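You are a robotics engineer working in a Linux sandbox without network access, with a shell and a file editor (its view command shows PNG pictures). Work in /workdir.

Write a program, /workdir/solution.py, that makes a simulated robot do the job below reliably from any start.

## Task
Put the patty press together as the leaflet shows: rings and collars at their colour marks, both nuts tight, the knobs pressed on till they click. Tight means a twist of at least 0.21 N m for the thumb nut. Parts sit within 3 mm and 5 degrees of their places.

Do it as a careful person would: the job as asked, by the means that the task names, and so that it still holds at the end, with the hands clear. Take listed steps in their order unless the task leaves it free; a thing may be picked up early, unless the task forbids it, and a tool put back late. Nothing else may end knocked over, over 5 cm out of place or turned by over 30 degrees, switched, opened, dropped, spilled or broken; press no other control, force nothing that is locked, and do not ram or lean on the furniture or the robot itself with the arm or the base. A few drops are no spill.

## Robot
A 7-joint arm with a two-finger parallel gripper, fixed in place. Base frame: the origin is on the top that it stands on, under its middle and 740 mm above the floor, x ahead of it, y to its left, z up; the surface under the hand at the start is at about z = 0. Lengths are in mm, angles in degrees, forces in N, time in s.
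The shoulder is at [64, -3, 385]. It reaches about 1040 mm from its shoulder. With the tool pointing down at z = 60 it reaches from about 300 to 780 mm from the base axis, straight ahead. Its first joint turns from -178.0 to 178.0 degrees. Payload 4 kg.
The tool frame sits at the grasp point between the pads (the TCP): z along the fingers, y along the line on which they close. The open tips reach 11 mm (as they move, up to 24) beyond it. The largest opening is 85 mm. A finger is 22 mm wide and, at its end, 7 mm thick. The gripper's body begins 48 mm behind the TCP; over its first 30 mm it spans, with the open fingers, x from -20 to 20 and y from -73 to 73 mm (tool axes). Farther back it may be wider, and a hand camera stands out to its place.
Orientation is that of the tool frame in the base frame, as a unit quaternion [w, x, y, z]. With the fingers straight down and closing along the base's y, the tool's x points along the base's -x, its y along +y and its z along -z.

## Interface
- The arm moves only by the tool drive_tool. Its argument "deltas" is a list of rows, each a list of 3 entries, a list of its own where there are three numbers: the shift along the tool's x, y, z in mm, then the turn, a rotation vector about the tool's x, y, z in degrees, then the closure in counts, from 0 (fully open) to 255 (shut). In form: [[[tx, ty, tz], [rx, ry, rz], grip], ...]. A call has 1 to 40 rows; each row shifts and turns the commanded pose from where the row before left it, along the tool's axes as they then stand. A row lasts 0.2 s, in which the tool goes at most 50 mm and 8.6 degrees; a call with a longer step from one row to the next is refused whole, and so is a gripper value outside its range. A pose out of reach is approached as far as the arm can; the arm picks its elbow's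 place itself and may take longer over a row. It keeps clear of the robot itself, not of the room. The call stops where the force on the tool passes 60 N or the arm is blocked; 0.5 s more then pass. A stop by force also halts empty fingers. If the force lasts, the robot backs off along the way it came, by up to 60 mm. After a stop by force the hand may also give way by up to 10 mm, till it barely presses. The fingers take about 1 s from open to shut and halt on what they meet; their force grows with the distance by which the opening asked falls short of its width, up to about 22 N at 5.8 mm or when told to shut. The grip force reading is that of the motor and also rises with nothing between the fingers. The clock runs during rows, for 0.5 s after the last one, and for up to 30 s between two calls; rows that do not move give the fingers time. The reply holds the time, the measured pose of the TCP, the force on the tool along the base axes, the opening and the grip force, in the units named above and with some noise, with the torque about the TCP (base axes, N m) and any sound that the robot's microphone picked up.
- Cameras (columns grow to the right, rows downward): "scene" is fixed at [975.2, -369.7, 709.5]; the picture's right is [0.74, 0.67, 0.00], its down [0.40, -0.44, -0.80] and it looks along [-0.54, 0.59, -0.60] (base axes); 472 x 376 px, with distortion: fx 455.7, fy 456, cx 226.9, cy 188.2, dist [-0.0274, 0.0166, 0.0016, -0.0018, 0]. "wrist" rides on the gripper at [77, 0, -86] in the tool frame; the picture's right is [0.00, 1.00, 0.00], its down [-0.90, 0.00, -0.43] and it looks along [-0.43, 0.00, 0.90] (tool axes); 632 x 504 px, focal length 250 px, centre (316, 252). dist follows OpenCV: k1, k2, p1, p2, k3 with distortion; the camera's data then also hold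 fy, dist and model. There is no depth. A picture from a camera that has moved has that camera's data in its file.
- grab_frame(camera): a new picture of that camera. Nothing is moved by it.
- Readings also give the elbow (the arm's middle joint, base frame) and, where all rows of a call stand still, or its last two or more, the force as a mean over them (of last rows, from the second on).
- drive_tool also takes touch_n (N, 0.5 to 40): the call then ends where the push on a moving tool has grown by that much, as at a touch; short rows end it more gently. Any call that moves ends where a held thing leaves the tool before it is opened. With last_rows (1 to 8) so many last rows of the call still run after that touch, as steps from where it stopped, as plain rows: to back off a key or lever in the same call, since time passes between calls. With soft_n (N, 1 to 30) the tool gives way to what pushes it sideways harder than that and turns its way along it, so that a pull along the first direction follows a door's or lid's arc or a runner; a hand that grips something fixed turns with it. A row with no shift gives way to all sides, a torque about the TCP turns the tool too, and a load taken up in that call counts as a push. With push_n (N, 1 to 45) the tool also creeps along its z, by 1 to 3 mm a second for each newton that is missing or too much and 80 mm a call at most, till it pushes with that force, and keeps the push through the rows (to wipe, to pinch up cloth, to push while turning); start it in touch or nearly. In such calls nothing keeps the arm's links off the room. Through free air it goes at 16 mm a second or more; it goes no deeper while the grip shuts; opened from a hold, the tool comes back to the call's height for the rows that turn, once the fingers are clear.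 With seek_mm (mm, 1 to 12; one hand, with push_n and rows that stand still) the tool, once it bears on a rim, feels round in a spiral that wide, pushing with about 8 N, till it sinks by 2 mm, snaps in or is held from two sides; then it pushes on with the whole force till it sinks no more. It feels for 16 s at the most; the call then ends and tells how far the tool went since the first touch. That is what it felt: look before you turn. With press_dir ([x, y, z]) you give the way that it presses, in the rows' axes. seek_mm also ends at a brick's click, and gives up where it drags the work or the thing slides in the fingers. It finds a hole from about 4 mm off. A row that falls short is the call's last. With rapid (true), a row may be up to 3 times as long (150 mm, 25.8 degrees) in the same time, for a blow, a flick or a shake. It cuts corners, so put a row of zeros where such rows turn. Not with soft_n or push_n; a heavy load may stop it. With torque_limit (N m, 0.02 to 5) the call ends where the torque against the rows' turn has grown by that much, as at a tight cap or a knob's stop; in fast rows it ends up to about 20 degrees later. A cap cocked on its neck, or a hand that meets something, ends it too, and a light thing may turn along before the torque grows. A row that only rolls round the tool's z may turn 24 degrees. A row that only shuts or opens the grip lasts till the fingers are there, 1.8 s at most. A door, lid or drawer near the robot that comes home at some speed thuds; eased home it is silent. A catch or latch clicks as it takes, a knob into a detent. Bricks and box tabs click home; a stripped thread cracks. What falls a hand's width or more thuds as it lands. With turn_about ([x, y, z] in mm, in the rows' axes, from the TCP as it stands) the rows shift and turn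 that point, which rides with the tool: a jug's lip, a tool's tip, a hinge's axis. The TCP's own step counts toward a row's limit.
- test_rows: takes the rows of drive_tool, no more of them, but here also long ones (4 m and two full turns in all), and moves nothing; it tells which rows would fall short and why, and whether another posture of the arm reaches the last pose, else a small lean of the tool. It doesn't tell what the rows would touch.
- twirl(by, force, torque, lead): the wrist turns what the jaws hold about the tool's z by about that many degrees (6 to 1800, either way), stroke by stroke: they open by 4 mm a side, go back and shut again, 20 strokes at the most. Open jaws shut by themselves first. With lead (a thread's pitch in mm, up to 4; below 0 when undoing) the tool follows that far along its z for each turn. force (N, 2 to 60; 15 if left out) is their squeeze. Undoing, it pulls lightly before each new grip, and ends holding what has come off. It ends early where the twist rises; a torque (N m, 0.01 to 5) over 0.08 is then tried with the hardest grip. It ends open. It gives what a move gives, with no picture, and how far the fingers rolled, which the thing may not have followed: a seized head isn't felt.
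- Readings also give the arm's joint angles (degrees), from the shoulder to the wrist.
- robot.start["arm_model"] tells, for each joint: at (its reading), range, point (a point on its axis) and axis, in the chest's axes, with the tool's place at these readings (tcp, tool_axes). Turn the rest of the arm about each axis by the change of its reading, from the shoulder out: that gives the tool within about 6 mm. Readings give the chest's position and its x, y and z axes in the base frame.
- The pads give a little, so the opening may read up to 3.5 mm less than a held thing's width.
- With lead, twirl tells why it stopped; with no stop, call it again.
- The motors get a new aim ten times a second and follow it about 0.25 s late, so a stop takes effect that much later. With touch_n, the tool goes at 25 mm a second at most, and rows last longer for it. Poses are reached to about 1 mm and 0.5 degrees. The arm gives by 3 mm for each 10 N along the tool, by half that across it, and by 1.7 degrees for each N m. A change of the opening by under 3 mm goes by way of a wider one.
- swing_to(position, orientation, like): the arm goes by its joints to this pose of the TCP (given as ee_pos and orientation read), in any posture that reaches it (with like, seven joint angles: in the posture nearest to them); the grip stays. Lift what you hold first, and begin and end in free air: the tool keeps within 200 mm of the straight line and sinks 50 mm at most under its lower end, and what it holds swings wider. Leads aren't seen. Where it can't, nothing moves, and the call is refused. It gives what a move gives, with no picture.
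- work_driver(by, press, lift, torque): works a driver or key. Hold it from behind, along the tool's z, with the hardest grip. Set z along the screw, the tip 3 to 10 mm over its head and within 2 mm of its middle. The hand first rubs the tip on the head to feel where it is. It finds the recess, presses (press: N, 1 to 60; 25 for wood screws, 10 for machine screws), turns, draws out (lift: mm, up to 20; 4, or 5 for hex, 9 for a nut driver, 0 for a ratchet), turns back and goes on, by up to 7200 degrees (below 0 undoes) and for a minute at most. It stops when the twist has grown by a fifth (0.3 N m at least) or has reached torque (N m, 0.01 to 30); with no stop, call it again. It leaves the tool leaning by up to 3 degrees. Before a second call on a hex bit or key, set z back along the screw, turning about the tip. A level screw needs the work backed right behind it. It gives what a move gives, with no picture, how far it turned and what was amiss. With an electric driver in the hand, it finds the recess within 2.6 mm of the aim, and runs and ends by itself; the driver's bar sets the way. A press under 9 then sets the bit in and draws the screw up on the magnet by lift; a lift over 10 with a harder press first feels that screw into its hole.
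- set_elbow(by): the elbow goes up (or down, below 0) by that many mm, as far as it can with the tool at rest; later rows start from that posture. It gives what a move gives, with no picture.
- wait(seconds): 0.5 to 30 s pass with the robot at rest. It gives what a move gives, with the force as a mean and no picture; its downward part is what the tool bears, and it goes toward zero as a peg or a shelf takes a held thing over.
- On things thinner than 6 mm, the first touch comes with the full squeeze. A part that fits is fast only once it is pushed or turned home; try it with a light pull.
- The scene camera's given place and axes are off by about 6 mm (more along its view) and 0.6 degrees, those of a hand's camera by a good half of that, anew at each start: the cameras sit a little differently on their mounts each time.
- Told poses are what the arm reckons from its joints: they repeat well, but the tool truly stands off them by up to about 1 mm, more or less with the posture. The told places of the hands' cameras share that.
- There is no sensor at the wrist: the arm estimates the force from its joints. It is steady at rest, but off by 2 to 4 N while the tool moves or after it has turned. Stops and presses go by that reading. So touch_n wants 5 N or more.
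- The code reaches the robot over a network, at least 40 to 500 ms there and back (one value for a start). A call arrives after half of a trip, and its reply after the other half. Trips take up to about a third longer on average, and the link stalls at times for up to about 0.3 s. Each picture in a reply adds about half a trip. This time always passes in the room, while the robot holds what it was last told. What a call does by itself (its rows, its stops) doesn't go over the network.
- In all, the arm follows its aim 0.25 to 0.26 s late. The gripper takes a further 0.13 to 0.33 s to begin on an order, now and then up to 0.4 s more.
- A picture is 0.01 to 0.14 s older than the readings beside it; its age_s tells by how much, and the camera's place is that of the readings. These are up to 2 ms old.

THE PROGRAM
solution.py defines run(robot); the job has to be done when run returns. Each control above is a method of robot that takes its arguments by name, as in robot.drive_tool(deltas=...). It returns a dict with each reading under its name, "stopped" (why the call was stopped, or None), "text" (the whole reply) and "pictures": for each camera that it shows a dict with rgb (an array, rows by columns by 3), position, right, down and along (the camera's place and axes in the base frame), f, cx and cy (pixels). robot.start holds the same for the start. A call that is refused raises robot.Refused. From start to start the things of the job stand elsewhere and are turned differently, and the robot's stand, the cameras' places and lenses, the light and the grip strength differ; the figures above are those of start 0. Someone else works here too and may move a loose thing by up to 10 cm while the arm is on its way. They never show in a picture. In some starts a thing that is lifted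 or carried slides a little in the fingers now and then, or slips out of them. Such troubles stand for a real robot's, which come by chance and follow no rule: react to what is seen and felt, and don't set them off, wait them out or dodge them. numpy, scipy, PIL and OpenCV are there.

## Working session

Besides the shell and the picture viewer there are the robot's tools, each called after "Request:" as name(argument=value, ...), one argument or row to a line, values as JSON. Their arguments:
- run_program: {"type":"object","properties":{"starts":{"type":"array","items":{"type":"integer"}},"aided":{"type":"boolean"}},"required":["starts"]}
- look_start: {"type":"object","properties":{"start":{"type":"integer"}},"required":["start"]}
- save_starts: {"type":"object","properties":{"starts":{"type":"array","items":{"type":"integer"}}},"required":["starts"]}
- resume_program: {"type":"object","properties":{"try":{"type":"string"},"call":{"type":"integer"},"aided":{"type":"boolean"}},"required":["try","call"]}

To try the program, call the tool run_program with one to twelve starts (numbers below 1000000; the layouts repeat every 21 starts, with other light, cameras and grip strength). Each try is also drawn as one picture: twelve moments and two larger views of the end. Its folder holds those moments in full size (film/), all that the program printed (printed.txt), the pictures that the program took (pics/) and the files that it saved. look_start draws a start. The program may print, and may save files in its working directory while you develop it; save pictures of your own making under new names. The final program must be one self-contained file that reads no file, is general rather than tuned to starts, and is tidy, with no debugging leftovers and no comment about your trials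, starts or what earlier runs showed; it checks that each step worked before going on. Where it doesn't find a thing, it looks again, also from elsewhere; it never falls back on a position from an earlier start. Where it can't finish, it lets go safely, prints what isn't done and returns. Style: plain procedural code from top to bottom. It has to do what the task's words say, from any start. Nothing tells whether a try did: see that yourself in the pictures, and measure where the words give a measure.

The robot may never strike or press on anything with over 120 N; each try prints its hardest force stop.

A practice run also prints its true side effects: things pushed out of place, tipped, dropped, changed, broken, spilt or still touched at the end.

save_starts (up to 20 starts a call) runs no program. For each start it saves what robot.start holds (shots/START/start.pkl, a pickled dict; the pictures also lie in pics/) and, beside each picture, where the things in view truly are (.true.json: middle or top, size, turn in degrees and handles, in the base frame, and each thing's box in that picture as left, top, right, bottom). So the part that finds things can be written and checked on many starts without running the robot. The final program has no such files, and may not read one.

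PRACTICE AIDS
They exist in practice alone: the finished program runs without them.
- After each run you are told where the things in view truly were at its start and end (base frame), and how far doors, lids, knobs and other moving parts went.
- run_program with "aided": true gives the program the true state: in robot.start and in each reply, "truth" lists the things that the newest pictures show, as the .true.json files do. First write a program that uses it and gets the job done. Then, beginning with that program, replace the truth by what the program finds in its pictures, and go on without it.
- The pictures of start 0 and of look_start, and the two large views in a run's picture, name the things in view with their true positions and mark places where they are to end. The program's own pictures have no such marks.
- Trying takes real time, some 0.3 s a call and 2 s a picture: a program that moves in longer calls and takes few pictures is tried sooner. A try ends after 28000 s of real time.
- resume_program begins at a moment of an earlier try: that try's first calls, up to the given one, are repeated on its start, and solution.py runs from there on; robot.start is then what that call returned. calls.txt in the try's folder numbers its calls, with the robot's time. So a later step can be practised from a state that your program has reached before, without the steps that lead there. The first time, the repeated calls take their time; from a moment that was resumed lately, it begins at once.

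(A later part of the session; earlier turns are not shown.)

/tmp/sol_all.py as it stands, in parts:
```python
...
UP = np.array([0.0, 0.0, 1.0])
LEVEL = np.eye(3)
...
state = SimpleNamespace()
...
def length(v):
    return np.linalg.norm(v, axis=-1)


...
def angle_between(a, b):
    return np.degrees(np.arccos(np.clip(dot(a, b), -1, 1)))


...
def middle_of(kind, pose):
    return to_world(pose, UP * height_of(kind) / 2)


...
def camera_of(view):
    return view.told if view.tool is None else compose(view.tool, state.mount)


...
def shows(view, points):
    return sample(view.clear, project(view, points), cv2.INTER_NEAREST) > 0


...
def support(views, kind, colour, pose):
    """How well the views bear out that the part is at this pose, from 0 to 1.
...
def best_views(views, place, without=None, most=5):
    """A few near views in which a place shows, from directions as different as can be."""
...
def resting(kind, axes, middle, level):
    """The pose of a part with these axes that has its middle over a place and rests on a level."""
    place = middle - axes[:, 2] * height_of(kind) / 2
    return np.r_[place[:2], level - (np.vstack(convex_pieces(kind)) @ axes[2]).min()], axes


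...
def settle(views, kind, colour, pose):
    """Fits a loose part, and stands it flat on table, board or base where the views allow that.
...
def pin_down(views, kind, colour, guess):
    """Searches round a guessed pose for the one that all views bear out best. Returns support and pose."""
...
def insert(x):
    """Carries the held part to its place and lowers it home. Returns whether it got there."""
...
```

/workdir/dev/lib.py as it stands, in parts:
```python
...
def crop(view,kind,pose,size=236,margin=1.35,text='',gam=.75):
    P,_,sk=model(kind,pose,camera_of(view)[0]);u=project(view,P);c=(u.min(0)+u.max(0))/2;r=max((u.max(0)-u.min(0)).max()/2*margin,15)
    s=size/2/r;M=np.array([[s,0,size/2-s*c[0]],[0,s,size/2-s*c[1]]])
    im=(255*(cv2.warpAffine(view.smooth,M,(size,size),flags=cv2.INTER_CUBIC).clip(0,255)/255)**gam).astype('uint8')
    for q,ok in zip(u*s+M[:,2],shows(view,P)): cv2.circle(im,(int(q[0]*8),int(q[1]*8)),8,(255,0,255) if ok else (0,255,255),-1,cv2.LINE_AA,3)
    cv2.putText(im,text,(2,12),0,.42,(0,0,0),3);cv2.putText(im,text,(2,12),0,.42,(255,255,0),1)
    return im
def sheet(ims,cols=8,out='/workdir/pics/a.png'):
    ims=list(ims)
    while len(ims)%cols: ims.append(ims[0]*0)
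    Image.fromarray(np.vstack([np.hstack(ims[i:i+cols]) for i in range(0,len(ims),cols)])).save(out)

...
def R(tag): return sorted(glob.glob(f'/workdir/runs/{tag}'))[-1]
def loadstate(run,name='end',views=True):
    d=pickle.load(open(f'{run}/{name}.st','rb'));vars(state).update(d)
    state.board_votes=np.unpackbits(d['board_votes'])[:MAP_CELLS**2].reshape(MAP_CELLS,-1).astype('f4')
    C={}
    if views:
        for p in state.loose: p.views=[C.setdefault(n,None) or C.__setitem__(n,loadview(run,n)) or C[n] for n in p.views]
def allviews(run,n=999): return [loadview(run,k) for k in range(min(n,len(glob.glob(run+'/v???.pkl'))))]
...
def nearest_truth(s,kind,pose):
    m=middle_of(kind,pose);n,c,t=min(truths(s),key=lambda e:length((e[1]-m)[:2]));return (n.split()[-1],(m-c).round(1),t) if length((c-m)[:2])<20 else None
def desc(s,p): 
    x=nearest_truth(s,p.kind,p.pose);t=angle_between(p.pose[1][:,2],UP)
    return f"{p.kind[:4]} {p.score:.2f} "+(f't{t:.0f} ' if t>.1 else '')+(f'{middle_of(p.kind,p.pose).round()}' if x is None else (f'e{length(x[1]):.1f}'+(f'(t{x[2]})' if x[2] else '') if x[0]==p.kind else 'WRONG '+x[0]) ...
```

```bash
cd /workdir && cat src/6_parts.py src/7_planning.py
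```

```text
# ---------------------------------------------------------------- finding the parts

SEARCH_REACH = dict(ring=22, plunger=22, disc=22, sleeve=24, nut=16, knob=16, collar=16)
CONVINCING = 0.48


def unhidden(view, near=None, without=None):
    """The view without the robot, the base's marks and posts, and the other known parts."""
    return hiding(without_robot(view), [to_world(pose, piece) for kind, pose in bodies(without)
                                        if near is None or kind not in SHAPES or length(pose[0] - near) < 150
                                        for piece in convex_pieces(kind)])


@lru_cache(None)
def convex_pieces(kind):
    if kind == "base":
        return ([grid((x - 25, x + 25), (MARK_Y - 8, MARK_Y + 8), [BASE_SIZE[2]]) for x in STATIONS]
                + [grid((x - 4, x + 4), (-4, 4), (BASE_SIZE[2], POST_TOP)) for x in POSTS])
    if kind == "bridge":
        return [grid((-1, 1), (-1, 1), (0, 1)) * BRIDGE_SIZE]
    wall = SHAPES[kind]["wall"]
    return [np.vstack([circle(r, h, 6)[:, :3] for r, h in piece])
            for piece in ((wall[:2], wall[2:]) if kind == "plunger" else (wall,))]


def best_views(views, place, without=None, most=5):
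    """A few near views in which a place shows, from directions as different as can be."""
    views = [view for view in views if shows(view, place) and length(camera_of(view)[0] - place) < 650]
    chosen = []
    while views and len(chosen) < most:
        rays = np.array([camera_of(view)[0] - place for view in views])
        apart = [angle_between(unit(rays), unit(camera_of(view)[0] - place)) for view in chosen]
        merit = (10 + np.min(apart + [np.full(len(rays), 30)], 0)) / length(rays) ** 2
        view = unhidden(views.pop(merit.argmax()), place, without)
        if shows(view, place + circle(8, 0, 6)[:, :3]).mean() > 0.4:
            chosen.append(view)
    return chosen


def resting(kind, axes, middle, level):
    """The pose of a part with these axes that has its middle over a place and rests on a level."""
    place = middle - axes[:, 2] * height_of(kind) / 2
    return np.r_[place[:2], level - (np.vstack(convex_pieces(kind)) @ axes[2]).min()], axes


@lru_cache(None)
def attitudes(kind, leaning):
    """The ways for a part to be turned: standing and lying, and leaning too if asked for."""
    spacing = dict(plunger=9, sleeve=12, collar=30).get(kind, 22.5)
    tilts = [0, LYING_TILT[kind]] + [180] * (kind in ("disc", "nut", "knob"))
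    if leaning:
        tilts += [9, 18, 95, 111] if kind == "plunger" else list(np.arange(spacing, max(tilts) - 5, spacing))
    return [turn(UP * heading) @ turn([0, tilt, 0]) for tilt in sorted(set(tilts))
            for heading in np.linspace(0, 360, 1 + int(360 / spacing * np.sin(np.radians(tilt))), endpoint=False)
            if heading < 180 or tilt != 90 or kind not in SYMMETRIC]


def spots_below(view, level):
    """A square of places 4 mm apart under the camera, and which of them are near enough to judge."""
    eye = camera_of(view)[0]
    steps = np.arange(-450, 450, 4)
    spots = grid(eye[0] + steps, eye[1] + steps, [level]).reshape(len(steps), -1, 3)
    return spots, length(spots - eye) < 560


def likely_spots(view, kind, colour):
    """Places where the view shows the part's colour and edges that run all ways, best first."""
    spots, near = spots_below(view, 15)
    pixels = project(view, spots)
    field = view.field * view.clear[..., None]
    layers = cv2.GaussianBlur(np.dstack([field, length(field), view.colours[colour] & view.clear]), (0, 0), 1.5)
    size = (int(max(radius_of(kind), 14) / 4) * 2 + 3,) * 2
    layers = cv2.GaussianBlur(cv2.blur(sample(layers, pixels) * near[..., None], size), (0, 0), 1.5)
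    score = (layers[..., 2] - length(layers[..., :2])) * np.minimum(1, layers[..., 3] / 0.25) ** 2
    score *= 1 - 0.75 * sample(furniture_in(view), pixels)
    found = []
    while score.max() > 0.025 and len(found) < 70:
        i, j = np.unravel_index(score.argmax(), score.shape)
        found.append(spots[i, j])
        cv2.circle(score, (int(j), int(i)), SEARCH_REACH[kind] // 3, 0, -1)
    return found


def guess_bridge(view):
    """The best match for a long black bar in a view, as score and pose."""
    spots, near = spots_below(view, 27)
    black = (sample(view.colours["black"] & view.clear, project(view, spots)) * near).astype(np.float32)
    offsets = grid(*[np.arange(-160, 161, 4)] * 2, [0]).reshape(81, 81, 3)
    found = []
    for heading in range(0, 180, 3):
        x, y, _ = np.moveaxis(np.abs(offsets @ turn(UP * heading)) - BRIDGE_SIZE, -1, 0)
        bar, flanks = (x < 0) & (y < 0), (np.maximum(x, y) > 5) & (np.maximum(x, y) < 18)
        scores = cv2.filter2D(black, -1, bar / bar.sum() - flanks / flanks.sum(), borderType=cv2.BORDER_CONSTANT)
        found.append((scores.max(), (spots.reshape(-1, 3)[scores.argmax()] - 7 * UP, turn(UP * heading))))
    return max(found, key=lambda entry: entry[0])


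def furniture_in(view):
    """The pixels on clutter that is too large to be a part."""
    taken = np.zeros((MAP_CELLS, MAP_CELLS), np.uint8)
    taken[cells_of(state.clutter)] = 1
    _, labels, stats, _ = cv2.connectedComponentsWithStats(cv2.dilate(taken, np.ones((4, 4))))
    labels = labels[cells_of(state.clutter)]
    tall = np.bincount(labels, state.clutter[:, 2] > 50, len(stats)) > 50
    x, y = project(view, state.clutter[(tall & (stats[:, 2:4].max(1) * CELL > 100))[labels]]).astype(int).T
    mask = np.zeros(view.clear.shape, np.uint8)
    mask[np.clip(y, 0, mask.shape[0] - 1), np.clip(x, 0, mask.shape[1] - 1)] = 1
    return cv2.erode(cv2.dilate(mask, np.ones((35, 35))), np.ones((21, 21)))


def guess_at(view, kind, colour, spot, turns):
    """The best match near a spot among these ways of turning the part, as score and pose."""
    eye = camera_of(view)[0]
    pace = 1.7 * (eye[2] - spot[2]) / view.focal
    shifts = grid(*[np.arange(-SEARCH_REACH[kind], SEARCH_REACH[kind], pace)] * 2, [0])
    found = []
    for axes in turns:
        pose = resting(kind, axes, spot, BOARD_TOP / 2)
        heart = to_world(pose, UP * 8) if kind == "plunger" else middle_of(kind, pose)
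        pose = pose[0] + on_level(view, project(view, spot), heart[2]) - heart, axes
        scores = match(view, kind, colour, pose, shifts)
        found.append((scores.max(), (pose[0] + shifts[scores.argmax()], axes)))
    return max(found, key=lambda entry: entry[0])


def span_of(kind, pose):
    """The heights of a part's lowest and highest point."""
    heights = to_world(pose, np.vstack(convex_pieces(kind)))[:, 2]
    return heights.min(), heights.max()


def flipped(kind, pose):
    return compose(pose, (UP * height_of(kind), turn([180, 0, 0])))


def settle(views, kind, colour, pose):
    """Fits a loose part, and stands it flat on table, board or base where the views allow that.
    Returns support and pose."""
    pose = fit(views, kind, pose, [4, 4, 4] + ([2, 2, 4] if kind == "bridge" else [12, 12, 12]), (4, 3, 3, 2, 1.5))
    score = support(views, kind, colour, pose)
    vertical = UP * np.sign(pose[1][2, 2])
    tilt = angle_between(pose[1][:, 2], vertical)
    if tilt < (np.degrees(BOARD_TOP * 0.42 / radius_of(kind)) if kind in SHAPES else 1.5):
        middle, axes = middle_of(kind, pose), turn_onto(pose[1][:, 2], vertical) @ pose[1]
        low = max(middle[2] - height_of(kind) / 2, 0)
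        levels = [z for z in (0, BOARD_TOP, BASE_SIZE[2]) if abs(z - low) < 5.5 and (z < 14 or over_base(middle))]
        flats = [fit(views, kind, resting(kind, axes, middle, z), [4, 4, 0 if levels else 4, 0, 0, 4], (3, 2, 1.5))
                 for z in levels or [low]]
        flat = max([(support(views, kind, colour, flat), flat) for flat in flats], key=lambda entry: entry[0])
        if flat[0] > (0.8 if tilt < 7 else 0.9) * score:
            return flat
    return score, pose


def over_base(place):
    return (np.abs(to_local(state.base, place)) < BASE_SIZE)[:2].all()


def standing_of(kind, score, pose):
    """Support weighed by how usual it is for a part to be turned like that."""
    tilt = angle_between(pose[1][:, 2], UP)
    tilt = min(tilt, 180 - tilt) if kind in SYMMETRIC else tilt
    usual = np.interp(tilt, (0, 0.1, 6, 9, 110, 130, 179.9, 180), (1, 0.83, 0.83, 0.93, 0.93, 0.8, 0.8, 0.88))
    return score * usual * (-4 < span_of(kind, pose)[0] < 26)


def pin_down(views, kind, colour, guess):
    """Searches round a guessed pose for the one that all views bear out best. Returns support and pose."""
    middle = middle_of(kind, guess)
    near = np.arange(-9, 9.1, 1.5)
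    if kind == "bridge":
        shifts = grid(np.arange(-30, 31, 2), near, (0, BOARD_TOP, BASE_SIZE[2], 20)) @ guess[1].T
        rounds = [[turn(UP * change) @ guess[1] for change in range(-3, 4)]]
    else:
        shifts = grid(near, near, (0, 4, BOARD_TOP, BASE_SIZE[2]))
        rounds = [[LEVEL, guess[1]], attitudes(kind, True)]
    best = 0.0, guess
    for turns in rounds:
        found = []
        for axes in turns:
            pose = resting(kind, axes, middle + (kind == "plunger") * 34 * (axes - guess[1])[:, 2], 0)
            scores = sum(match(view, kind, colour, pose, shifts) for view in views[:3])
            found.append((scores.max(), (pose[0] + shifts[scores.argmax()], axes)))
        found = [settle(views, kind, colour, pose) for _, pose in sorted(found, key=lambda entry: -entry[0])[:6]]
        best = max(found + [best], key=lambda entry: standing_of(kind, *entry))
        if best[0] < 0.27 or best[0] > 0.6 and best[1][1][2, 2] > 0.999999:
            break
    return best


def missing():
    """Kind and colour of the parts whose places are not all known."""
    known = [(part.kind, part.colour) for part in state.loose + state.fitted]
    return [(kind, colour) for kind, colour, number in PARTS if known.count((kind, colour)) < number]


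def recognise(views, kind, colour, guess):
    """What is at a guessed pose, be it the guessed kind or its lookalike: kind, support and pose."""
    score, pose = pin_down(views, kind, colour, guess)
    for plain, marked in LOOKALIKES.items():
        if kind == marked and score < CONVINCING:
            kind, (score, pose) = plain, pin_down(views, plain, colour, guess)
        if kind == plain and score > 0.4:
            other = pin_down(views, marked, colour, pose)
            if other[0] > (max(0.4, 0.68 * score) if (plain, colour) in missing() else 0.28):
                return marked, max(other[0], (3 * score + other[0]) / 4), other[1]
    return kind, score, pose


def identify(views, kind, colour, guess):
    """Takes a guess up among the loose parts if the views bear it out."""
    views = best_views(views, to_world(guess, UP * 8))
    if len(views) < 2 or length(middle_of(kind, guess)[:2] - SHOULDER[:2]) > 900:
        return
    kind, score, pose = recognise(views, kind, colour, guess)
    if score > CONVINCING and (kind, colour) in missing():
        on_furniture = np.mean([sample(furniture_in(view), project(view, to_world(pose, UP * 8))) for view in views])
        if standing_of(kind, score, pose) > CONVINCING + 0.15 * on_furniture ** 2 + 0.04 * (len(views) < 3):
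            state.loose.append(SimpleNamespace(kind=kind, colour=colour, pose=pose, views=views, score=score))
            drop_parts_from_clutter()


def pick_out(views, fresh, depth):
    """Looks for the missing parts in the fresh views. Only at the depth likeliest spots
    of each view are they also tried lying."""
    for kind, colour in missing():
        guesses = []
        for view in map(unhidden, fresh):
            if kind == "bridge":
                guesses.append(guess_bridge(view))
                continue
            for rank, spot in enumerate(likely_spots(view, kind, colour)):
                guesses.append(guess_at(view, kind, colour, spot, attitudes(kind, False) if rank < depth else [LEVEL]))
        tried = [np.full(3, np.inf)]
        for score, guess in sorted(guesses, key=lambda entry: -entry[0]):
            place = middle_of(kind, guess)
            if score > 0.26 and len(tried) < 8 + 2 * depth and (kind, colour) in missing() and length(tried - place).min() > 5:
                tried.append(place)
                identify(views, kind, colour, guess)


def forget(part):
    state.loose = [other for other in state.loose if other is not part]
    state.fitted = [other for other in state.fitted if other is not part]


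def recalibrate(views):
    """Betters the camera's calibration with the parts that stand upright."""
    parts = [part for part in state.loose if part.kind in SHAPES and part.pose[1][2, 2] > 0.999999]
    things = [("base", state.base, [3, 3, 0, 0, 0, 1])] + [(part.kind, part.pose, [3, 3, 0, 0, 0, 0]) for part in parts]
    state.base, *poses = calibrate(views, things)
    for part, pose in zip(parts, poses):
        part.pose = pose


def search(wanted, views, near=None, patience=16):
    """Looks from one place after another until none of the wanted kinds and colours is missing.
    What has been found is measured again with the later views, and struck off if they belie it."""
    known = len(state.loose)
    pick_out(views, views[::2], 3 if near is None else 20)
    for count in range(1, patience + 2):
        if not set(wanted) & set(missing()) or count % 4 == 1:
            for part in state.loose[known:]:
                forget(part)
                identify(views, part.kind, part.colour, part.pose)
            pick_out(views, views[-8::2] if count > 4 else [], 8 * count)
        if not set(wanted) & set(missing()) or count > patience:
            return
        close = near is not None and count < 6
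        centres = [near] if close else [pose[0] for _, pose in bodies()] + state.visited
        travel(best_lookout(centres, 25 + 15 * count if close else 100, [view.tool for view in views[::2]]))
        views += look_twice()
        if not known and not state.fitted:
            recalibrate(views[::2])
        pick_out(views, views[-1:], 20 if close else 4)


# ---------------------------------------------------------------- choosing a grip

# Width, middle of the wall that can be gripped, height of a grip from above, and its depth in the fingers.
GRIPS = dict(disc=(46, 5.5, 7, 4), ring=(56, 16, 24, 8), plunger=(10, 35, 68, 10), sleeve=(20, 29, 48, 10),
             bridge=(32, 5, 5, 5), nut=(29.3, 10.7, 11, 5), collar=(22, 7, 9, 5), knob=(30.5, 17.5, 17.5, 6.5))
PLAY = 12
LEANS = (0, 7, 15, 24, 34, 45, 55, 65, 90, 115, 125, 135, 146)
OUT_OF_THE_QUESTION = 150


@lru_cache(None)
def grips(kind):
    """The ways to grip a part, easiest first: cost, lean from its axis and the tool's pose in its axes."""
    width, middle, height, depth = GRIPS[kind]
    leans = {side * lean for lean in LEANS for side in (1, -1)}
    found = []
    for lean, less, aside, lower in product(leans, (0, 0.5, 1), (0, -5, 5), (0, 12, 24) if middle > 25 else [0]):
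        axes = turn([0, lean, 0]) @ pointing_down(0)
        contact = UP * (middle + (height - middle) * np.cos(np.radians(lean)) - lower)
        pad = [aside, 0, tip_depth(width) - depth + less * (depth - 1.5)]
        cost = abs(lean) / 3.5 + 5 * less ** 2 + 3 * less + abs(aside) / 2 + lower / 3
        found.append((cost, abs(lean), (contact - axes @ pad, axes)))
    return sorted(found, key=lambda entry: entry[0])


@lru_cache(None)
def spins(kind):
    """The turns about its own axis that leave a part as it is."""
    return np.stack([turn(UP * angle) for angle in range(0, 360, 180 if kind == "bridge" else 9)])


def way_out(place, axes):
    """The shift, square to the fingers, that takes what is at this place clear of the robot's plate."""
    away = (place - np.clip(place, STAND[0] + 40, STAND[1] - 40)) * [1, 1, 0]
    away = unit(away) * max(42 - length((place - np.clip(place, *STAND))[:2]), 0)
    return away - axes[..., 1] * dot(axes[..., 1], away)[..., None]


def reaching(maps, kind, pose, grip):
    """The ways for the arm to hold a part at this pose with this grip, after coming from above:
    their costs, the tool's poses in the part's axes and the postures at the height of travel."""
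    local = spins(kind) @ grip[0], spins(kind) @ grip[1]
    places, axes = to_world(pose, local[0]), pose[1] @ local[1]
    width, out = GRIPS[kind][0], way_out(middle_of(kind, pose), axes)
    cost = (axes[:, 2, 1] / 0.2) ** 2 + np.where((axes[:, 2, 2] < -0.4) & (np.abs(axes[:, 2, 1]) < 0.6), 0, np.inf)
    joints = np.zeros((len(cost), 7))
    keep = cost < OUT_OF_THE_QUESTION
    if keep.any():
        tools, tips = (places[keep], axes[keep]), hand_points(width, 3.0)
        hand = np.vstack([hand_points(width + PLAY, 4.0), tips[tips[:, 2] == tips[:, 2].max()]])
        points = carried(tools, hand)
        cost[keep] += (crowding(maps, points, out.any()) + (hand_overreach(tools) / 14) ** 2
                       + np.interp(points[..., 2].min(1), (0, 0.5, 2.5), (OUT_OF_THE_QUESTION, 8, 0)))
        if out.any():
            points = carried(raised(tools, 15), np.vstack([hand, to_local(grip, surface(kind))]))
            cost[keep] += crowding(maps, points + out[keep, None])
        keep = cost < OUT_OF_THE_QUESTION
    if keep.any():
        lifts = np.linspace(0, TRAVEL_HEIGHT - span_of(kind, pose)[0], 3)[:, None]
        every, strain = postures(raised((places[keep] + out[keep] * (lifts[..., None] > 0), axes[keep]), lifts))
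        strain = strain.max(0) + np.maximum(np.ptp(every, axis=0).max(-1) - 45, 0)
        cost[keep] += strain.min(1)
        joints[keep] = every[-1, np.arange(len(strain)), strain.argmin(1)]
    return cost, local, joints


def way_cost(start, goal):
    return np.abs(goal - start).max(-1) / 60


def best_move(part, target, most_lean):
    """The easiest way to pick a part up so that it can be put at a target pose, or None."""
    maps, best = height_maps(part), None
    poses = [part.pose, flipped(part.kind, part.pose)] if part.kind in SYMMETRIC else [part.pose]
    for (cost, lean, grip), pose in product(grips(part.kind), poses):
        bound = best.cost - 2 if best else OUT_OF_THE_QUESTION
        tilt = angle_between(pose[1][:, 2], UP)
        if lean > most_lean or cost > bound or max(abs(lean - tilt), abs(lean - angle_between(target[1][:, 2], UP))) > 66:
            continue
        picks, local, joints = reaching(maps, part.kind, pose, grip)
        picks += cost + way_cost(state.joints, joints)
        if picks.min() < bound:
            puts, _, ends = reaching(maps, part.kind, target, grip)
            picks += (puts + way_cost(joints[:, None], ends)).min(1)
            k = picks.argmin()
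            if picks[k] < bound + 1:
                best = SimpleNamespace(cost=picks[k], part=part, pose=pose, grip=(local[0][k], local[1][k]),
                                       joints=joints[k], target=target)
    return best


def best_put(target):
    """The posture over a target from which the held part is best put there, and the part's pose then."""
    cost, _, joints = reaching(height_maps(), state.held.kind, target, invert(state.held.pose))
    k = (cost + way_cost(state.joints, joints)).argmin()
    if cost[k] < OUT_OF_THE_QUESTION:
        return joints[k], (target[0], target[1] @ spins(state.held.kind)[k])


def free_spot(kind, tilt):
    """A pose for a part just above the bare table, in easy reach and as far from all else as can be."""
    room = cv2.distanceTransform((height_maps()[2] == 0).astype(np.uint8), cv2.DIST_L2, 5) * CELL
    spots = SHOULDER * [1, 1, 0] + grid(np.arange(-560, 561, 10), np.arange(-560, 561, 10), [0])
    room = np.minimum(room[cells_of(spots)], stand_gap(spots + UP * STAND[1, 2]) - 30)
    merit = (np.minimum(room, 150 if kind == "bridge" else 75) - overreach(spots, 0)
             - np.abs(length(spots - SHOULDER * [1, 1, 0]) - 380) / 5 - length(spots - state.base[0]) / 20)
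    spot = spots[merit.argmax()]
    return resting(kind, turn(UP * (heading_of(spot - SHOULDER) + 90)) @ turn([0, tilt, 0]), spot, 3)
```

```bash
cd /workdir && cat src/8_handling.py src/9_run.py dev/debug.py dev/lib.py dev/ed.py
```

```text
# ---------------------------------------------------------------- picking up and putting down

# Heights of a part's foot where it begins to go on, and where it comes to rest.
HEIGHTS = dict(disc=(21, 14), ring=(25, 14), plunger=(46, 25), sleeve=(97, 14),
               bridge=(109, 72), nut=(97, 89.6), collar=(109, 82), knob=(109, 98))
STILL_THERE = 0.42
TOUCH = 8


def sight_again(part):
    """Measures a loose part from where the hand is. Returns whether it is still at its place."""
    view = unhidden(look(), part.pose[0], part)
    pose = fit([view], part.kind, part.pose, [3, 3, 1, 2, 2, 2], (7, 5, 4, 3, 2, 1.5))
    if length(pose[0] - part.pose[0]) > 5:
        return False
    part.views = [view] + part.views[:3]
    pose = fit([view], part.kind, settle(part.views, part.kind, part.colour, pose)[1], [2, 2, 0, 0, 0, 1])
    part.pose, part.score = pose, support([view], part.kind, part.colour, pose)
    return part.score > STILL_THERE


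def holding():
    return state.held is not None and -4.5 < state.opening - GRIPS[state.held.kind][0] < 2.5


def held_pose():
    return compose(state.tool, state.held.pose)


def measure_held(view, freedom):
    """Fits the held part to a view, and returns its support."""
    part = state.held
    pose = fit([view], part.kind, compose(view.tool, part.pose), freedom, frame=view.tool[1])
    part.pose = compose(invert(view.tool), pose)
    return support([view], part.kind, part.colour, pose)


def follow_held(view):
    """Finds out whether and how the held part has slid in the fingers. Returns whether it shows in them."""
    part, before = state.held, state.held.pose
    score = measure_held(view, [1, 0.3, 0, 0, 0, 0.3])
    if score > 0.8 * part.score and length(part.pose[0] - before[0]) < 0.6:
        return True
    shifts = grid(np.arange(-12, 12, 0.8), [0], np.arange(-12, 20, 0.8)) @ view.tool[1].T
    pad = UP * (tip_depth(state.opening) - GRIPS[part.kind][3])
    guesses, found = [], [(1.06 * score, part.pose)]
    for swung in range(-45, 46, 3):
        pose = compose(view.tool, nudged(before, pad, np.array([0, 0, 0, 0, swung, 0])))
        scores = match(view, part.kind, part.colour, pose, shifts)
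        guesses.append((scores.max() - abs(swung) / 500, (pose[0] + shifts[scores.argmax()], pose[1])))
    for _, pose in sorted(guesses, key=lambda entry: -entry[0])[:4]:
        for give in (0, 4):
            part.pose = compose(invert(view.tool), pose)
            score = measure_held(view, [4, 0.3, 4, 0, give, 0.3])
            found.append((score * (1 if np.allclose(part.pose[1][:, 2], before[1][:, 2], atol=0.004) else 0.94), part.pose))
    part.score, part.pose = max(found, key=lambda entry: entry[0])
    return part.score > 0.3


def pick_up(move):
    """Goes to a loose part, measures it on the way down, grips it and lifts it. Returns whether it is held."""
    part, width = move.part, GRIPS[move.part.kind][0]
    part.pose = move.pose
    if not (travel(move.joints) and sight_again(part)):
        return False
    state.grip = counts_for(width + PLAY)
    place, axes = compose(part.pose, move.grip)
    back = UP - axes[:, 1] * axes[2, 1]
    over = span_of(part.kind, part.pose)[1] + 10 - to_world((place, axes), hand_points(width, 12.0))[:, 2].min()
    before = place + back * over / back[2] + way_out(middle_of(part.kind, part.pose), axes), axes
    if not (drive(before, 20) and sight_again(part)):
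        return False
    state.visited.append(part.pose[0])
    goal = compose(part.pose, move.grip)
    if not drive(goal, 4, touch_n=TOUCH):
        if length(state.tool[0] - goal[0]) > 3:
            return False
        drive(raised(state.aim, 1.5))
    set_opening(0)
    forget(part)
    state.held, part.views = part, []
    pose = compose(invert(state.tool), part.pose)
    pad = UP * (tip_depth(width) - GRIPS[part.kind][3])
    contact = to_world(pose, UP * to_local(pose, pad)[2])
    straighten = turn_vector(turn_onto(pose[1][:, 2], unit(pose[1][:, 2] * [1, 0, 1])))
    part.pose = nudged(pose, contact, np.r_[0, -contact[1], 0, straighten])
    if not holding():
        return False
    leaning = abs(move.pose[1][2, 2]) < 0.99
    part.score = measure_held(look(), [2, 0.5, leaning, 0, 4 * leaning, 1])
    return rise() and holding()


def let_go():
    set_opening(GRIPS[state.held.kind][0] + PLAY)
    state.held = None


def tool_for(pose):
    """Where the tool has to be for the held part to be at a pose."""
    return compose(pose, invert(state.held.pose))


def set_down(target):
    """Puts the held part on the table. Returns whether it was let go there."""
    way = best_put(target)
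    if not (way and travel(way[0]) and drive(tool_for(raised(way[1], 15)), 20)):
        return False
    drive(tool_for(raised(way[1], -8)), 2, touch_n=6)
    let_go()
    return True


def put_aside():
    """Empties the hand without letting anything fall, and lifts it."""
    rise()
    if holding():
        tilt = angle_between(held_pose()[1][:, 2], UP)
        if not any(holding() and set_down(free_spot(state.held.kind, t)) for t in (0, tilt, 90)) and holding():
            drive(raised(state.aim, -span_of(state.held.kind, held_pose())[0] - 5), 4, touch_n=6)
    if state.held:
        let_go()
    rise()


def find_again(part, place):
    """Looks for a part that is no longer where it was known to be."""
    forget(part)
    rise()
    set_opening(70)
    search([(part.kind, part.colour)], look_twice(), place)


# ---------------------------------------------------------------- putting parts on the base

def follow_base(view):
    """Measures the base anew in a view. Returns whether it is still at its place."""
    others = bodies()[1:] + ([(state.held.kind, held_pose())] if state.held else [])
    view = hiding(without_robot(view), [to_world(pose, piece) for kind, pose in others for piece in convex_pieces(kind)])
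    pose = fit([view], "base", state.base, [2, 2, 0, 0, 0, 0.5], (5, 3, 2, 1.5))
    if support([view], "base", None, pose) < 0.35:
        return False
    state.base = pose
    return True


def fitted_at(kind, x):
    return next((part for part in state.fitted if part.kind == kind and abs(part.pose[0][0] - x) < 20), None)


def seat_of(kind, x):
    """Where a part belongs, in the base's axes. It is centred on the part that guides it."""
    guide = fitted_at(dict(ring="disc", plunger="ring", knob="collar").get(kind), x)
    return np.r_[guide.pose[0][:2] if guide else [x, 0], HEIGHTS[kind][1]], LEVEL


def insert(x):
    """Carries the held part to its place and lowers it home. Returns whether it got there."""
    kind = state.held.kind
    entry, home = HEIGHTS[kind]
    way = best_put(compose(state.base, seat_of(kind, x)))
    if not (way and travel(way[0]) and holding()):
        return False
    seat = compose(invert(state.base), way[1])
    for attempt in range(5):
        for height in (entry + 9, entry + 4)[attempt > 0:]:
            view = look()
            if not (holding() and follow_held(view)) or not follow_base(view) and height > entry + 4:
                return False
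            if not drive(tool_for(raised(compose(state.base, seat), height - home)), 20):
                return False
        state.heard = ""
        drive(raised(state.aim, home - entry - 8), 2.2, touch_n=TOUCH)
        if attempt > 1 and held_pose()[0][2] > home + 2:
            press(12, seek_mm=3)
            drive(raised(state.aim, home - held_pose()[0][2] - 4), 2.2, touch_n=TOUCH)
        if holding() and (held_pose()[0][2] < home + 2 or "snap" in state.heard):
            return True
        drive(raised(state.aim, max(entry - held_pose()[0][2], 0) + 8), 6)
    return False


def press(force, **options):
    """Pushes straight down with a force."""
    note(state.robot.drive_tool(deltas=[[[0, 0, 0], [0, 0, 0], state.grip]] * 8, push_n=force,
                                press_dir=(-UP @ state.aim[1]).tolist(), **options))
    state.aim = state.tool[0], state.aim[1]


def check_fitted(part, x):
    """Looks whether a part that was let go at its place sits there, and measures it."""
    view = look()
    follow_base(view)
    pose = fit([view], part.kind, compose(state.base, part.pose), [1.5, 1.5, 0, 0, 0, 0])
    part.pose, part.score = compose(invert(state.base), pose), support([view], part.kind, part.colour, pose)
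    return part.score > 0.3 and length(part.pose[0][:2] - [x, 0]) < 3


def put_in(kind, colour, x):
    """Fetches a part and puts it at its place. One that cannot go there as it lies is first stood on the table."""
    for _ in range(10):
        parts = [part for part in state.loose if (part.kind, part.colour) == (kind, colour)]
        if not parts:
            search([(kind, colour)], look_twice())
            parts = [part for part in state.loose if (part.kind, part.colour) == (kind, colour)]
        if not parts:
            raise RuntimeError(f"no {kind} was found")
        seat = compose(state.base, seat_of(kind, x))
        moves = [best_move(part, seat, 35 if kind == "bridge" else 25) for part in parts]
        move = min(filter(None, moves), key=lambda move: move.cost, default=None)
        if not move or move.cost > 45:
            other = best_move(move.part if move else parts[0], free_spot(kind, 0), 65)
            move = other if other and (not move or other.cost < move.cost - 20) else move
        move = move or best_move(parts[0], free_spot(kind, 90), 180)
        if not move:
            raise RuntimeError(f"the {kind} cannot be reached")
        part = move.part
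        if pick_up(move) and (insert(x) if move.target is seat else set_down(move.target)) and state.held:
            let_go()
            part.pose = seat_of(kind, x)
            state.fitted.append(part)
            rise()
            if check_fitted(part, x):
                return part
        put_aside()
        find_again(part, state.tool[0])
    raise RuntimeError(f"the {kind} could not be put at its place")


# ---------------------------------------------------------------- nuts and knobs

PITCH, NUT_HOME = 1.25, 82


def roll(angle, advance, opening):
    """Sets the fingers, then turns the hand about its own axis while it advances along it."""
    state.grip, count = counts_for(opening), int(abs(angle) / 24) + 1
    rows = [[[0, 0, 0], [0, 0, 0], state.grip]] + [[[0, 0, advance / count], [0, 0, angle / count], state.grip]] * count
    stopped = note(state.robot.drive_tool(deltas=rows))["stopped"]
    state.aim = state.tool if stopped else compose(state.aim, (UP * advance, turn(UP * angle)))
    return not stopped


def tighten(part):
    """Runs a nut down with a light grip in long strokes, then pulls it tight."""
    for _ in range(3):
        pose = compose(state.base, part.pose)
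        cost, local, joints = reaching(height_maps(part), "nut", pose, grips("nut")[0][2])
        k = (cost + np.abs(joints[:, 6] + 20) / 10).argmin()
        if not (cost[k] < OUT_OF_THE_QUESTION and travel(joints[k]) and check_fitted(part, part.pose[0][0])):
            continue
        state.grip = counts_for(39)
        goal = compose(compose(state.base, part.pose), (local[0][k], local[1][k]))
        drive(raised(goal, 14), 20)
        drive(goal, 4, touch_n=TOUCH)
        to_go = (part.pose[0][2] - NUT_HOME) / PITCH * 360
        while roll(-min(300, (150 - state.joints[6]) / 0.65), 0, 39) and to_go > 20:
            stroke = np.clip((92 - state.joints[0]) / 0.22, 60, min(to_go, 300))
            roll(stroke, stroke / 360 * PITCH, 26)
            to_go -= stroke
        for torque, most in ((0.3, 540), (0.26, 120), (0.235, 120)):
            stopped = note(state.robot.twirl(by=most, force=60, torque=torque, lead=PITCH))["stopped"]
            state.aim, state.grip = state.tool, counts_for(state.opening)
            if "rose to the torque" in (stopped or ""):
                break
        rise()
        part.pose = np.r_[part.pose[0][:2], NUT_HOME], LEVEL
        if check_fitted(part, part.pose[0][0]) and stopped:
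            return
    raise RuntimeError("a nut could not be tightened")


# ---------------------------------------------------------------- the job

def begin(robot):
    vars(state).clear()
    vars(state).update(robot=robot, random=np.random.default_rng(0), mount=CAMERA_MOUNT, heard="", grip=0,
                       base=None, marks=None, loose=[], fitted=[], held=None, visited=[],
                       clutter=np.zeros((0, 3)), board_votes=np.zeros((MAP_CELLS, MAP_CELLS), np.float32))
    note(robot.start)
    state.aim, state.start = state.tool, state.tool[0]


def steps():
    """Kind, colour and place along the base of every part, in the leaflet's order."""
    marked = list(zip(state.marks, STATIONS))
    return ([("disc", "pale", x) for x in STATIONS] + [("ring", colour, x) for colour, x in marked]
            + [("plunger", "pale", x) for x in STATIONS] + [("sleeve", "pale", x) for x in POSTS]
            + [("bridge", "black", 0)] + [("nut", "black", x) for x in POSTS]
            + [("collar", colour, x) for colour, x in marked] + [("knob", "black", x) for x in STATIONS])


def assemble():
    for kind, colour, x in steps():
        if not fitted_at(kind, x):
            part = put_in(kind, colour, x)
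            if kind == "nut":
                tighten(part)


def run(robot):
    begin(robot)
    try:
        search(missing(), measure_base(), patience=10)
        assemble()
    except (RuntimeError, robot.Refused) as trouble:
        print("Not done:", trouble)
    put_aside()

# ======== DEV ONLY ========
import pickle as _pk, time as _time
np.set_printoptions(precision=1, suppress=True, linewidth=200)
cv2.setNumThreads(1)
_D = dict(n=0, t=0, calls=0, truth={})
_log = open('log.txt', 'w', buffering=1)
def _L(*a): print(f"{_D['t']:.0f}/{_D['calls']}", *a, file=_log)
class _Robot:
    def __init__(s, r): s.r = r; s.start = r.start; s.Refused = r.Refused
    def __getattr__(s, name):
        def call(**kw):
            try: r = getattr(s.r, name)(**kw)
            except s.Refused as e: _L('  REFUSED', name, e, kw if name != 'drive_tool' else ''); raise
            _D['calls'] += 1; _D['last'] = r; _D['t'] = r.get('time_s', _D['t'])
            for t in r.get('truth') or []: _D['truth'][(t['name'], tuple(t['centre']))] = t
            if name == 'swing_to':
                _L('  swing', np.array(r['ee_pos']).round(), np.round(r['joint angles']).astype(int), 'dq', int(np.abs(np.array(kw['like']) - r['joint angles']).max()), r['stopped'] or '', r.get('heard') or '', 'w', r['gripper_width'])
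            elif name != 'grab_frame':
                _L('  ' + name[:5], np.array(r['ee_pos']), 'F', np.array(r['force']), 'w', r['gripper_width'], 'j', np.round(r['joint angles'])[[0, 6]], (r['stopped'] or '')[:70], r.get('heard') or '', r.get('fingers rolled') or '')
            return r
        return call
_look = look
def look():
    v = _look(); p = dict(_D['last']['pictures']['wrist']); p['rgb'] = cv2.imencode('.png', p['rgb'])[1]
    v.n = _D['n']; _D['n'] += 1
    _pk.dump(dict(picture=p, tool=v.tool, opening=state.opening, truth=_D['last'].get('truth'), mount=state.mount), open(f'v{v.n:03d}.pkl', 'wb'))
    _L('  look', v.n)
    return v
_begin = begin
def begin(robot): _begin(_Robot(robot))
def _dump(name):
    strip = lambda p: p and SimpleNamespace(**{k: ([v.n for v in x] if k == 'views' else x) for k, x in vars(p).items()})
    d = {k: x for k, x in vars(state).items() if k not in ('robot',)}
    d['loose'] = [strip(p) for p in state.loose]; d['fitted'] = [strip(p) for p in state.fitted]; d['held'] = strip(state.held)
    d['board_votes'] = np.packbits(state.board_votes > 0); d['truth'] = _D['truth']; d['calls'] = _D['calls']
    _pk.dump(d, open(name + '.st', 'wb'))
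def _wrap(name, pre=None, post=None):
    f = globals()[name]
    def g(*a, **k):
        x = pre(*a, **k) if pre else None
        r = f(*a, **k)
        if post: post(r, x, *a)
        return r
    globals()[name] = g
_tilt = lambda pose: round(float(angle_between(pose[1][:, 2], UP)), 1)
_P = lambda p: f'{p.kind} {p.pose[0]} t{_tilt(p.pose)} s{p.score:.2f}'
_E = []
def _ev(s): _E.append(f"{s}@{_D['calls']}"); _L('!!', s)
def _put(kind, colour, x): _L('== PUT', kind, colour, x, f'cpu {_time.process_time():.0f}'); _dump(f"c{_D['calls']}")
_wrap('put_in', _put)
_wrap('tighten', lambda p: (_L('== TIGHTEN'), _dump(f"c{_D['calls']}")))
_wrap('pick_up', lambda m: _L('pick', _P(m.part), f'cost {m.cost:.0f} lean', 180 - _tilt(m.grip), 'to', m.target[0]), lambda r, x, m: r or _ev('pickfail ' + m.part.kind))
_wrap('sight_again', lambda p: p.pose, lambda r, x, p: _L('sight', r, _P(p), 'd', p.pose[0] - x[0]))
_wrap('follow_held', lambda v: (state.held.pose, state.held.score), lambda r, x, v: (_L('held', r, _P(state.held), f'was {x[1]:.2f} d', state.held.pose[0] - x[0][0]), length(state.held.pose[0] - x[0][0]) > 1 and _ev(f'slid {state.held.kind} {state.held.pose[0] - x[0][0]}')))
_wrap('follow_base', lambda v: state.base, lambda r, x, v: (_L('base', r, 'd', state.base[0][:2] - x[0][:2], f'{turn_vector(state.base[1] @ x[1].T)[2]:.2f}'), r or _ev('nobase')))
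_wrap('check_fitted', None, lambda r, x, p, *a: (_L('fitted', r, _P(p)), r or _ev('notfitted ' + p.kind)))
_wrap('insert', lambda x: _D['calls'], lambda r, x, *a: (r or _ev('insertfail'), r and _D['calls'] - x > 8 and _ev(f"retry {state.held.kind} {_D['calls'] - x}"), _L('foot', held_pose()[0], _tilt(held_pose()))))
_wrap('search', lambda *a, **k: _D['n'], lambda r, x, *a: (_L('searched', missing(), *map(_P, state.loose[-2:])), _ev(f"search{_D['n'] - x}{[k for k, _ in missing()] or ''}")))
_wrap('set_down', None, lambda r, x, *a: _ev(f'setdown {r}'))
_wrap('travel', None, lambda r, x, *a: r or _ev('travelfail'))
def _end(*a):
    look(); _dump('end'); print(len(state.fitted), 'fitted; cpu', round(_time.process_time()), '|', '; '.join(_E)[:900])
_wrap('run', None, _end)
import glob,pickle,time,json,sys
src=''.join(open(f).read() for f in sorted(glob.glob('/workdir/src/[0-9]*.py')))
open('/tmp/sol_all.py','w').write(src)
exec(compile(src,'/tmp/sol_all.py','exec'))
from PIL import Image
np.set_printoptions(precision=2,suppress=True,linewidth=160)
CAM_AX=Rotation.from_euler('xyz',[-25.47,0,90],degrees=True).as_matrix()
state.mount=(np.array([76.6,0,-86.6]),CAM_AX)
def oldview(f):
    d=pickle.load(open(f,'rb'));v=make_view(d,(d['ee_pos'],camera_axes(d)@CAM_AX.T),d['width']);return v
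def crop(view,kind,pose,size=236,margin=1.35,text='',gam=.75):
    P,_,sk=model(kind,pose,camera_of(view)[0]);u=project(view,P);c=(u.min(0)+u.max(0))/2;r=max((u.max(0)-u.min(0)).max()/2*margin,15)
    s=size/2/r;M=np.array([[s,0,size/2-s*c[0]],[0,s,size/2-s*c[1]]])
    im=(255*(cv2.warpAffine(view.smooth,M,(size,size),flags=cv2.INTER_CUBIC).clip(0,255)/255)**gam).astype('uint8')
    for q,ok in zip(u*s+M[:,2],shows(view,P)): cv2.circle(im,(int(q[0]*8),int(q[1]*8)),8,(255,0,255) if ok else (0,255,255),-1,cv2.LINE_AA,3)
    cv2.putText(im,text,(2,12),0,.42,(0,0,0),3);cv2.putText(im,text,(2,12),0,.42,(255,255,0),1)
    return im
def sheet(ims,cols=8,out='/workdir/pics/a.png'):
    ims=list(ims)
    while len(ims)%cols: ims.append(ims[0]*0)
    Image.fromarray(np.vstack([np.hstack(ims[i:i+cols]) for i in range(0,len(ims),cols)])).save(out)

def loadview(run,n):
    d=pickle.load(open(f'{run}/v{n:03d}.pkl','rb'));p=d['picture'];p['rgb']=cv2.imdecode(p['rgb'],1)
    v=make_view(p,d['tool'],d['opening']);v.n=n;v.truth=d['truth'];return v
def R(tag): return sorted(glob.glob(f'/workdir/runs/{tag}'))[-1]
def loadstate(run,name='end',views=True):
    d=pickle.load(open(f'{run}/{name}.st','rb'));vars(state).update(d)
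    state.board_votes=np.unpackbits(d['board_votes'])[:MAP_CELLS**2].reshape(MAP_CELLS,-1).astype('f4')
    C={}
    if views:
        for p in state.loose: p.views=[C.setdefault(n,None) or C.__setitem__(n,loadview(run,n)) or C[n] for n in p.views]
def allviews(run,n=999): return [loadview(run,k) for k in range(min(n,len(glob.glob(run+'/v???.pkl'))))]
def mapim(V=()):
    H=height_maps()[2];im=cv2.applyColorMap((np.sqrt(H.clip(0,300)/300)*255).astype('uint8'),cv2.COLORMAP_TURBO)[...,::-1].copy()
    g=grid(np.arange(MAP_CELLS),np.arange(MAP_CELLS))*CELL+MAP_CORNER;o=overreach(g).reshape(H.shape);im[(o>0)&(o<3)]=200
    f=lambda p:tuple(int(i) for i in cells_of(p)[::-1])
    for v in V: cv2.line(im,f(v.tool[0]),f(camera_of(v)[0]),(255,255,255));cv2.putText(im,str(v.n),f(v.tool[0]),0,.4,(255,255,255))
    return im
TRUTH=json.load(open('/workdir/dev/truth.json'))
def truths(s):
    T={(n,tuple(c)):(n,np.array(c),t) for n,c,y,t in TRUTH[str(s%21)]}
    for t in getattr(state,'truth',{}).values(): T[(t['name'],tuple(t['centre']))]=(t['name'],np.array(t['centre']),t['tilt'])
    return list(T.values())
def nearest_truth(s,kind,pose):
    m=middle_of(kind,pose);n,c,t=min(truths(s),key=lambda e:length((e[1]-m)[:2]));return (n.split()[-1],(m-c).round(1),t) if length((c-m)[:2])<20 else None
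def desc(s,p): 
    x=nearest_truth(s,p.kind,p.pose);t=angle_between(p.pose[1][:,2],UP)
    return f"{p.kind[:4]} {p.score:.2f} "+(f't{t:.0f} ' if t>.1 else '')+(f'{middle_of(p.kind,p.pose).round()}' if x is None else (f'e{length(x[1]):.1f}'+(f'(t{x[2]})' if x[2] else '') if x[0]==p.kind else 'WRONG '+x[0]))
import re,sys
def rep(f,a,b,n=1):
    f='/workdir/src/'+f;s=open(f).read();assert s.count(a)>=1,(f,a);assert n!=1 or s.count(a)==1,('many',a);open(f,'w').write(s.replace(a,b))
def setdef(f,name,text):
    f='/workdir/src/'+f;s=open(f).read();m=re.search(r'^(@.*\n)?def '+name+r'\(.*?(?=\n\n\n|\Z)'.replace('.*?','(?s:.*?)'),s,re.M);assert m,name
    t=text.strip('\n');open(f,'w').write(s[:m.start()]+t+s[m.end():] if t else s[:m.start()]+s[m.end()+3:])
```

```bash
cd /workdir && ls runs/017_start0 | grep -v '^v[0-9]' | tr '\n' ' '; cat > /tmp/a.py <<'E'
import sys;sys.path.insert(0,'/workdir/dev')
from lib import *
import lib
run=R('017_start0');st=sorted(glob.glob(run+'/c*.st'),key=lambda f:int(f.split('/c')[-1][:-3]))
loadstate(run,st[0].split('/')[-1][:-3])
ims=[]
for p in state.loose:
    if p.kind=='nut':
        print(desc(0,p),p.pose[0],[v.n for v in p.views])
        ims+=[crop(v,'nut',p.pose,text=f'{v.n} {support([v],"nut","black",p.pose):.2f}') for v in p.views]
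        while len(ims)%5: ims.append(ims[0]*0)
        if p.pose[1][2,2]<0:
            m=middle_of('nut',p.pose);print(nearest_truth(0,'nut',p.pose))
            s,q=settle(p.views,'nut','black',resting('nut',LEVEL,m,8));print(s,q[0])
            ims+=[crop(v,'nut',q,text=f'{v.n} {support([v],"nut","black",q):.2f}') for v in p.views]
            while len(ims)%5: ims.append(ims[0]*0)
sheet(ims,5)
E
python /tmp/a.py
```

```text
c101.st c118.st c135.st c152.st c169.st c188.st c206.st c223.st c240.st c257.st c281.st c30.st c47.st c66.st c84.st calls.txt end.st film film.png log.txt pics printed.txt solution.py nut 0.67 [539. 309.  16.] [539.17 309.5    8.  ] [5, 9, 8, 6, 10]
nut 0.72 t166 [603. 322.  21.] [602.94 320.06  29.04] [9, 10]
None
0.550754017227413 [603.78 325.49   9.89]
```

View /workdir/pics/a.png

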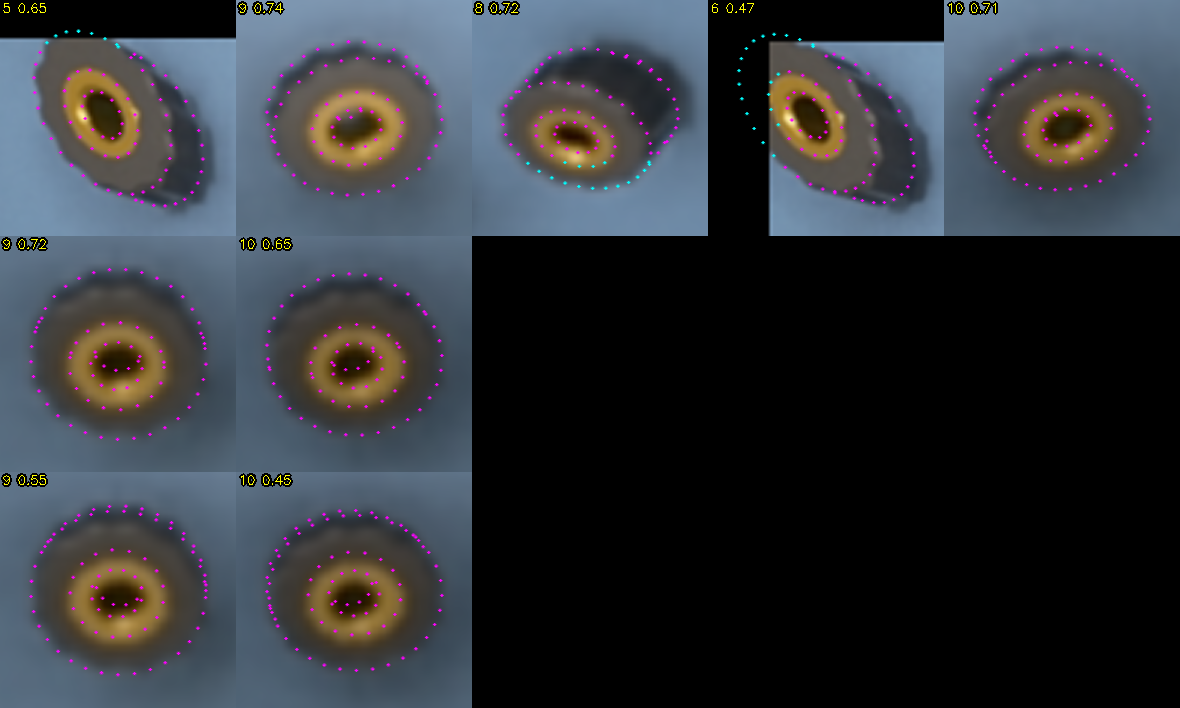

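```bash
cd /workdir && cat > /tmp/a.py <<'E'
import sys;sys.path.insert(0,'/workdir/dev')
from lib import *
import lib
run=R('017_start0');loadstate(run,'c30')
V=allviews(run)
p=[p for p in state.loose if p.kind=='nut'][1]
m=middle_of('nut',p.pose)
print([camera_of(V[k])[0] for k in (9,10)])
W=[v for v in V if shows(v,m) and length(camera_of(v)[0]-m)<420]
print([(v.n,int(length(camera_of(v)[0]-m))) for v in W])
for v in V:
    for t in v.truth or []:
        if 'nut' in t['name'] and t['centre'][0]>580: T=t
print(T)
B=best_views(V,m,p)
s,q=pin_down(B,'nut','black',p.pose);print(s,q[0],angle_between(q[1][:,2],UP))
print(support([V[9],V[10]],'nut','black',q))
sheet([crop(v,'nut',q,text=f'{v.n} {support([v],"nut","black",q):.2f}') for v in B+[V[9]]],6)
E
python /tmp/a.py
```

```text
[array([568.16, 177.22, 323.74]), array([603.43, 163.29, 336.06])]
[(1, 415), (9, 337), (10, 352), (18, 341), (20, 338), (24, 374), (42, 376), (51, 394), (52, 321), (69, 304), (70, 208), (71, 186), (81, 262), (82, 178), (83, 164), (87, 275), (94, 387), (95, 387)]Traceback (most recent call last):
  File "/tmp/a.py", line 14, in <module>
    print(T)
          ^
NameError: name 'T' is not defined. Did you mean: 't'?
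```

View /workdir/pics/a.png

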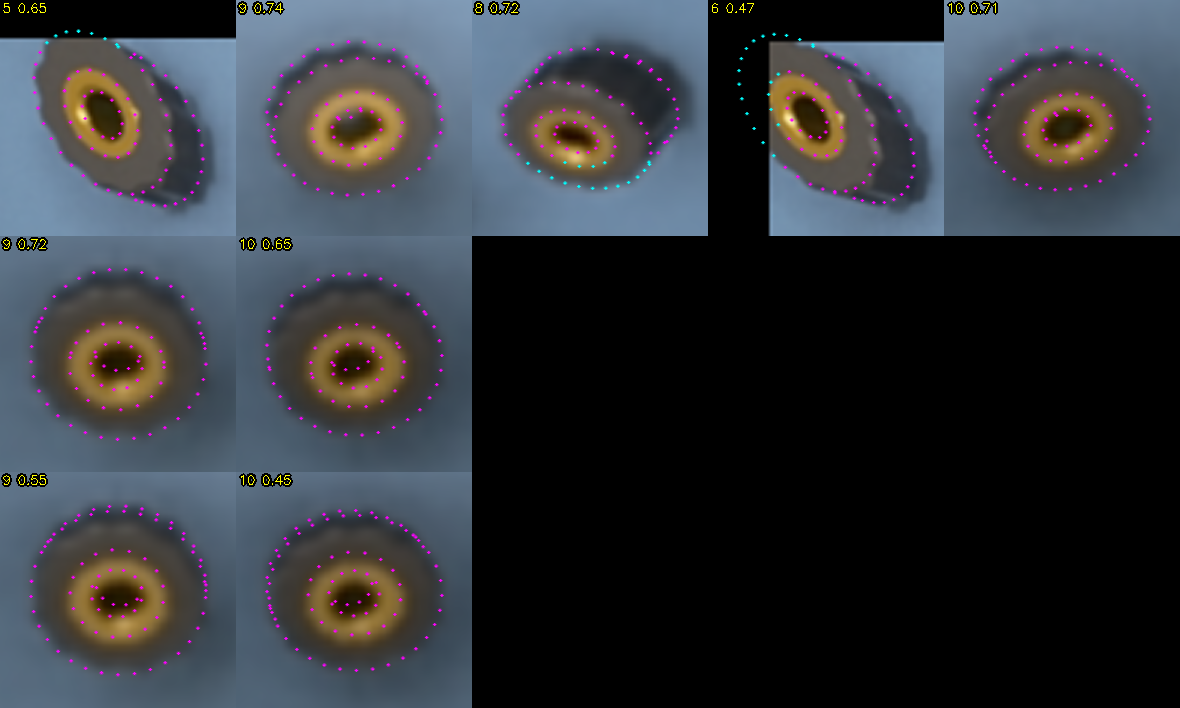

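```bash
cd /workdir && sed -i 's/^print(T)//' /tmp/a.py && python /tmp/a.py | tail -2
```

```text
0.6173331474904158 [603.62 322.57   8.  ] 1.0138000340489137e-05
0.7254013308227903
```

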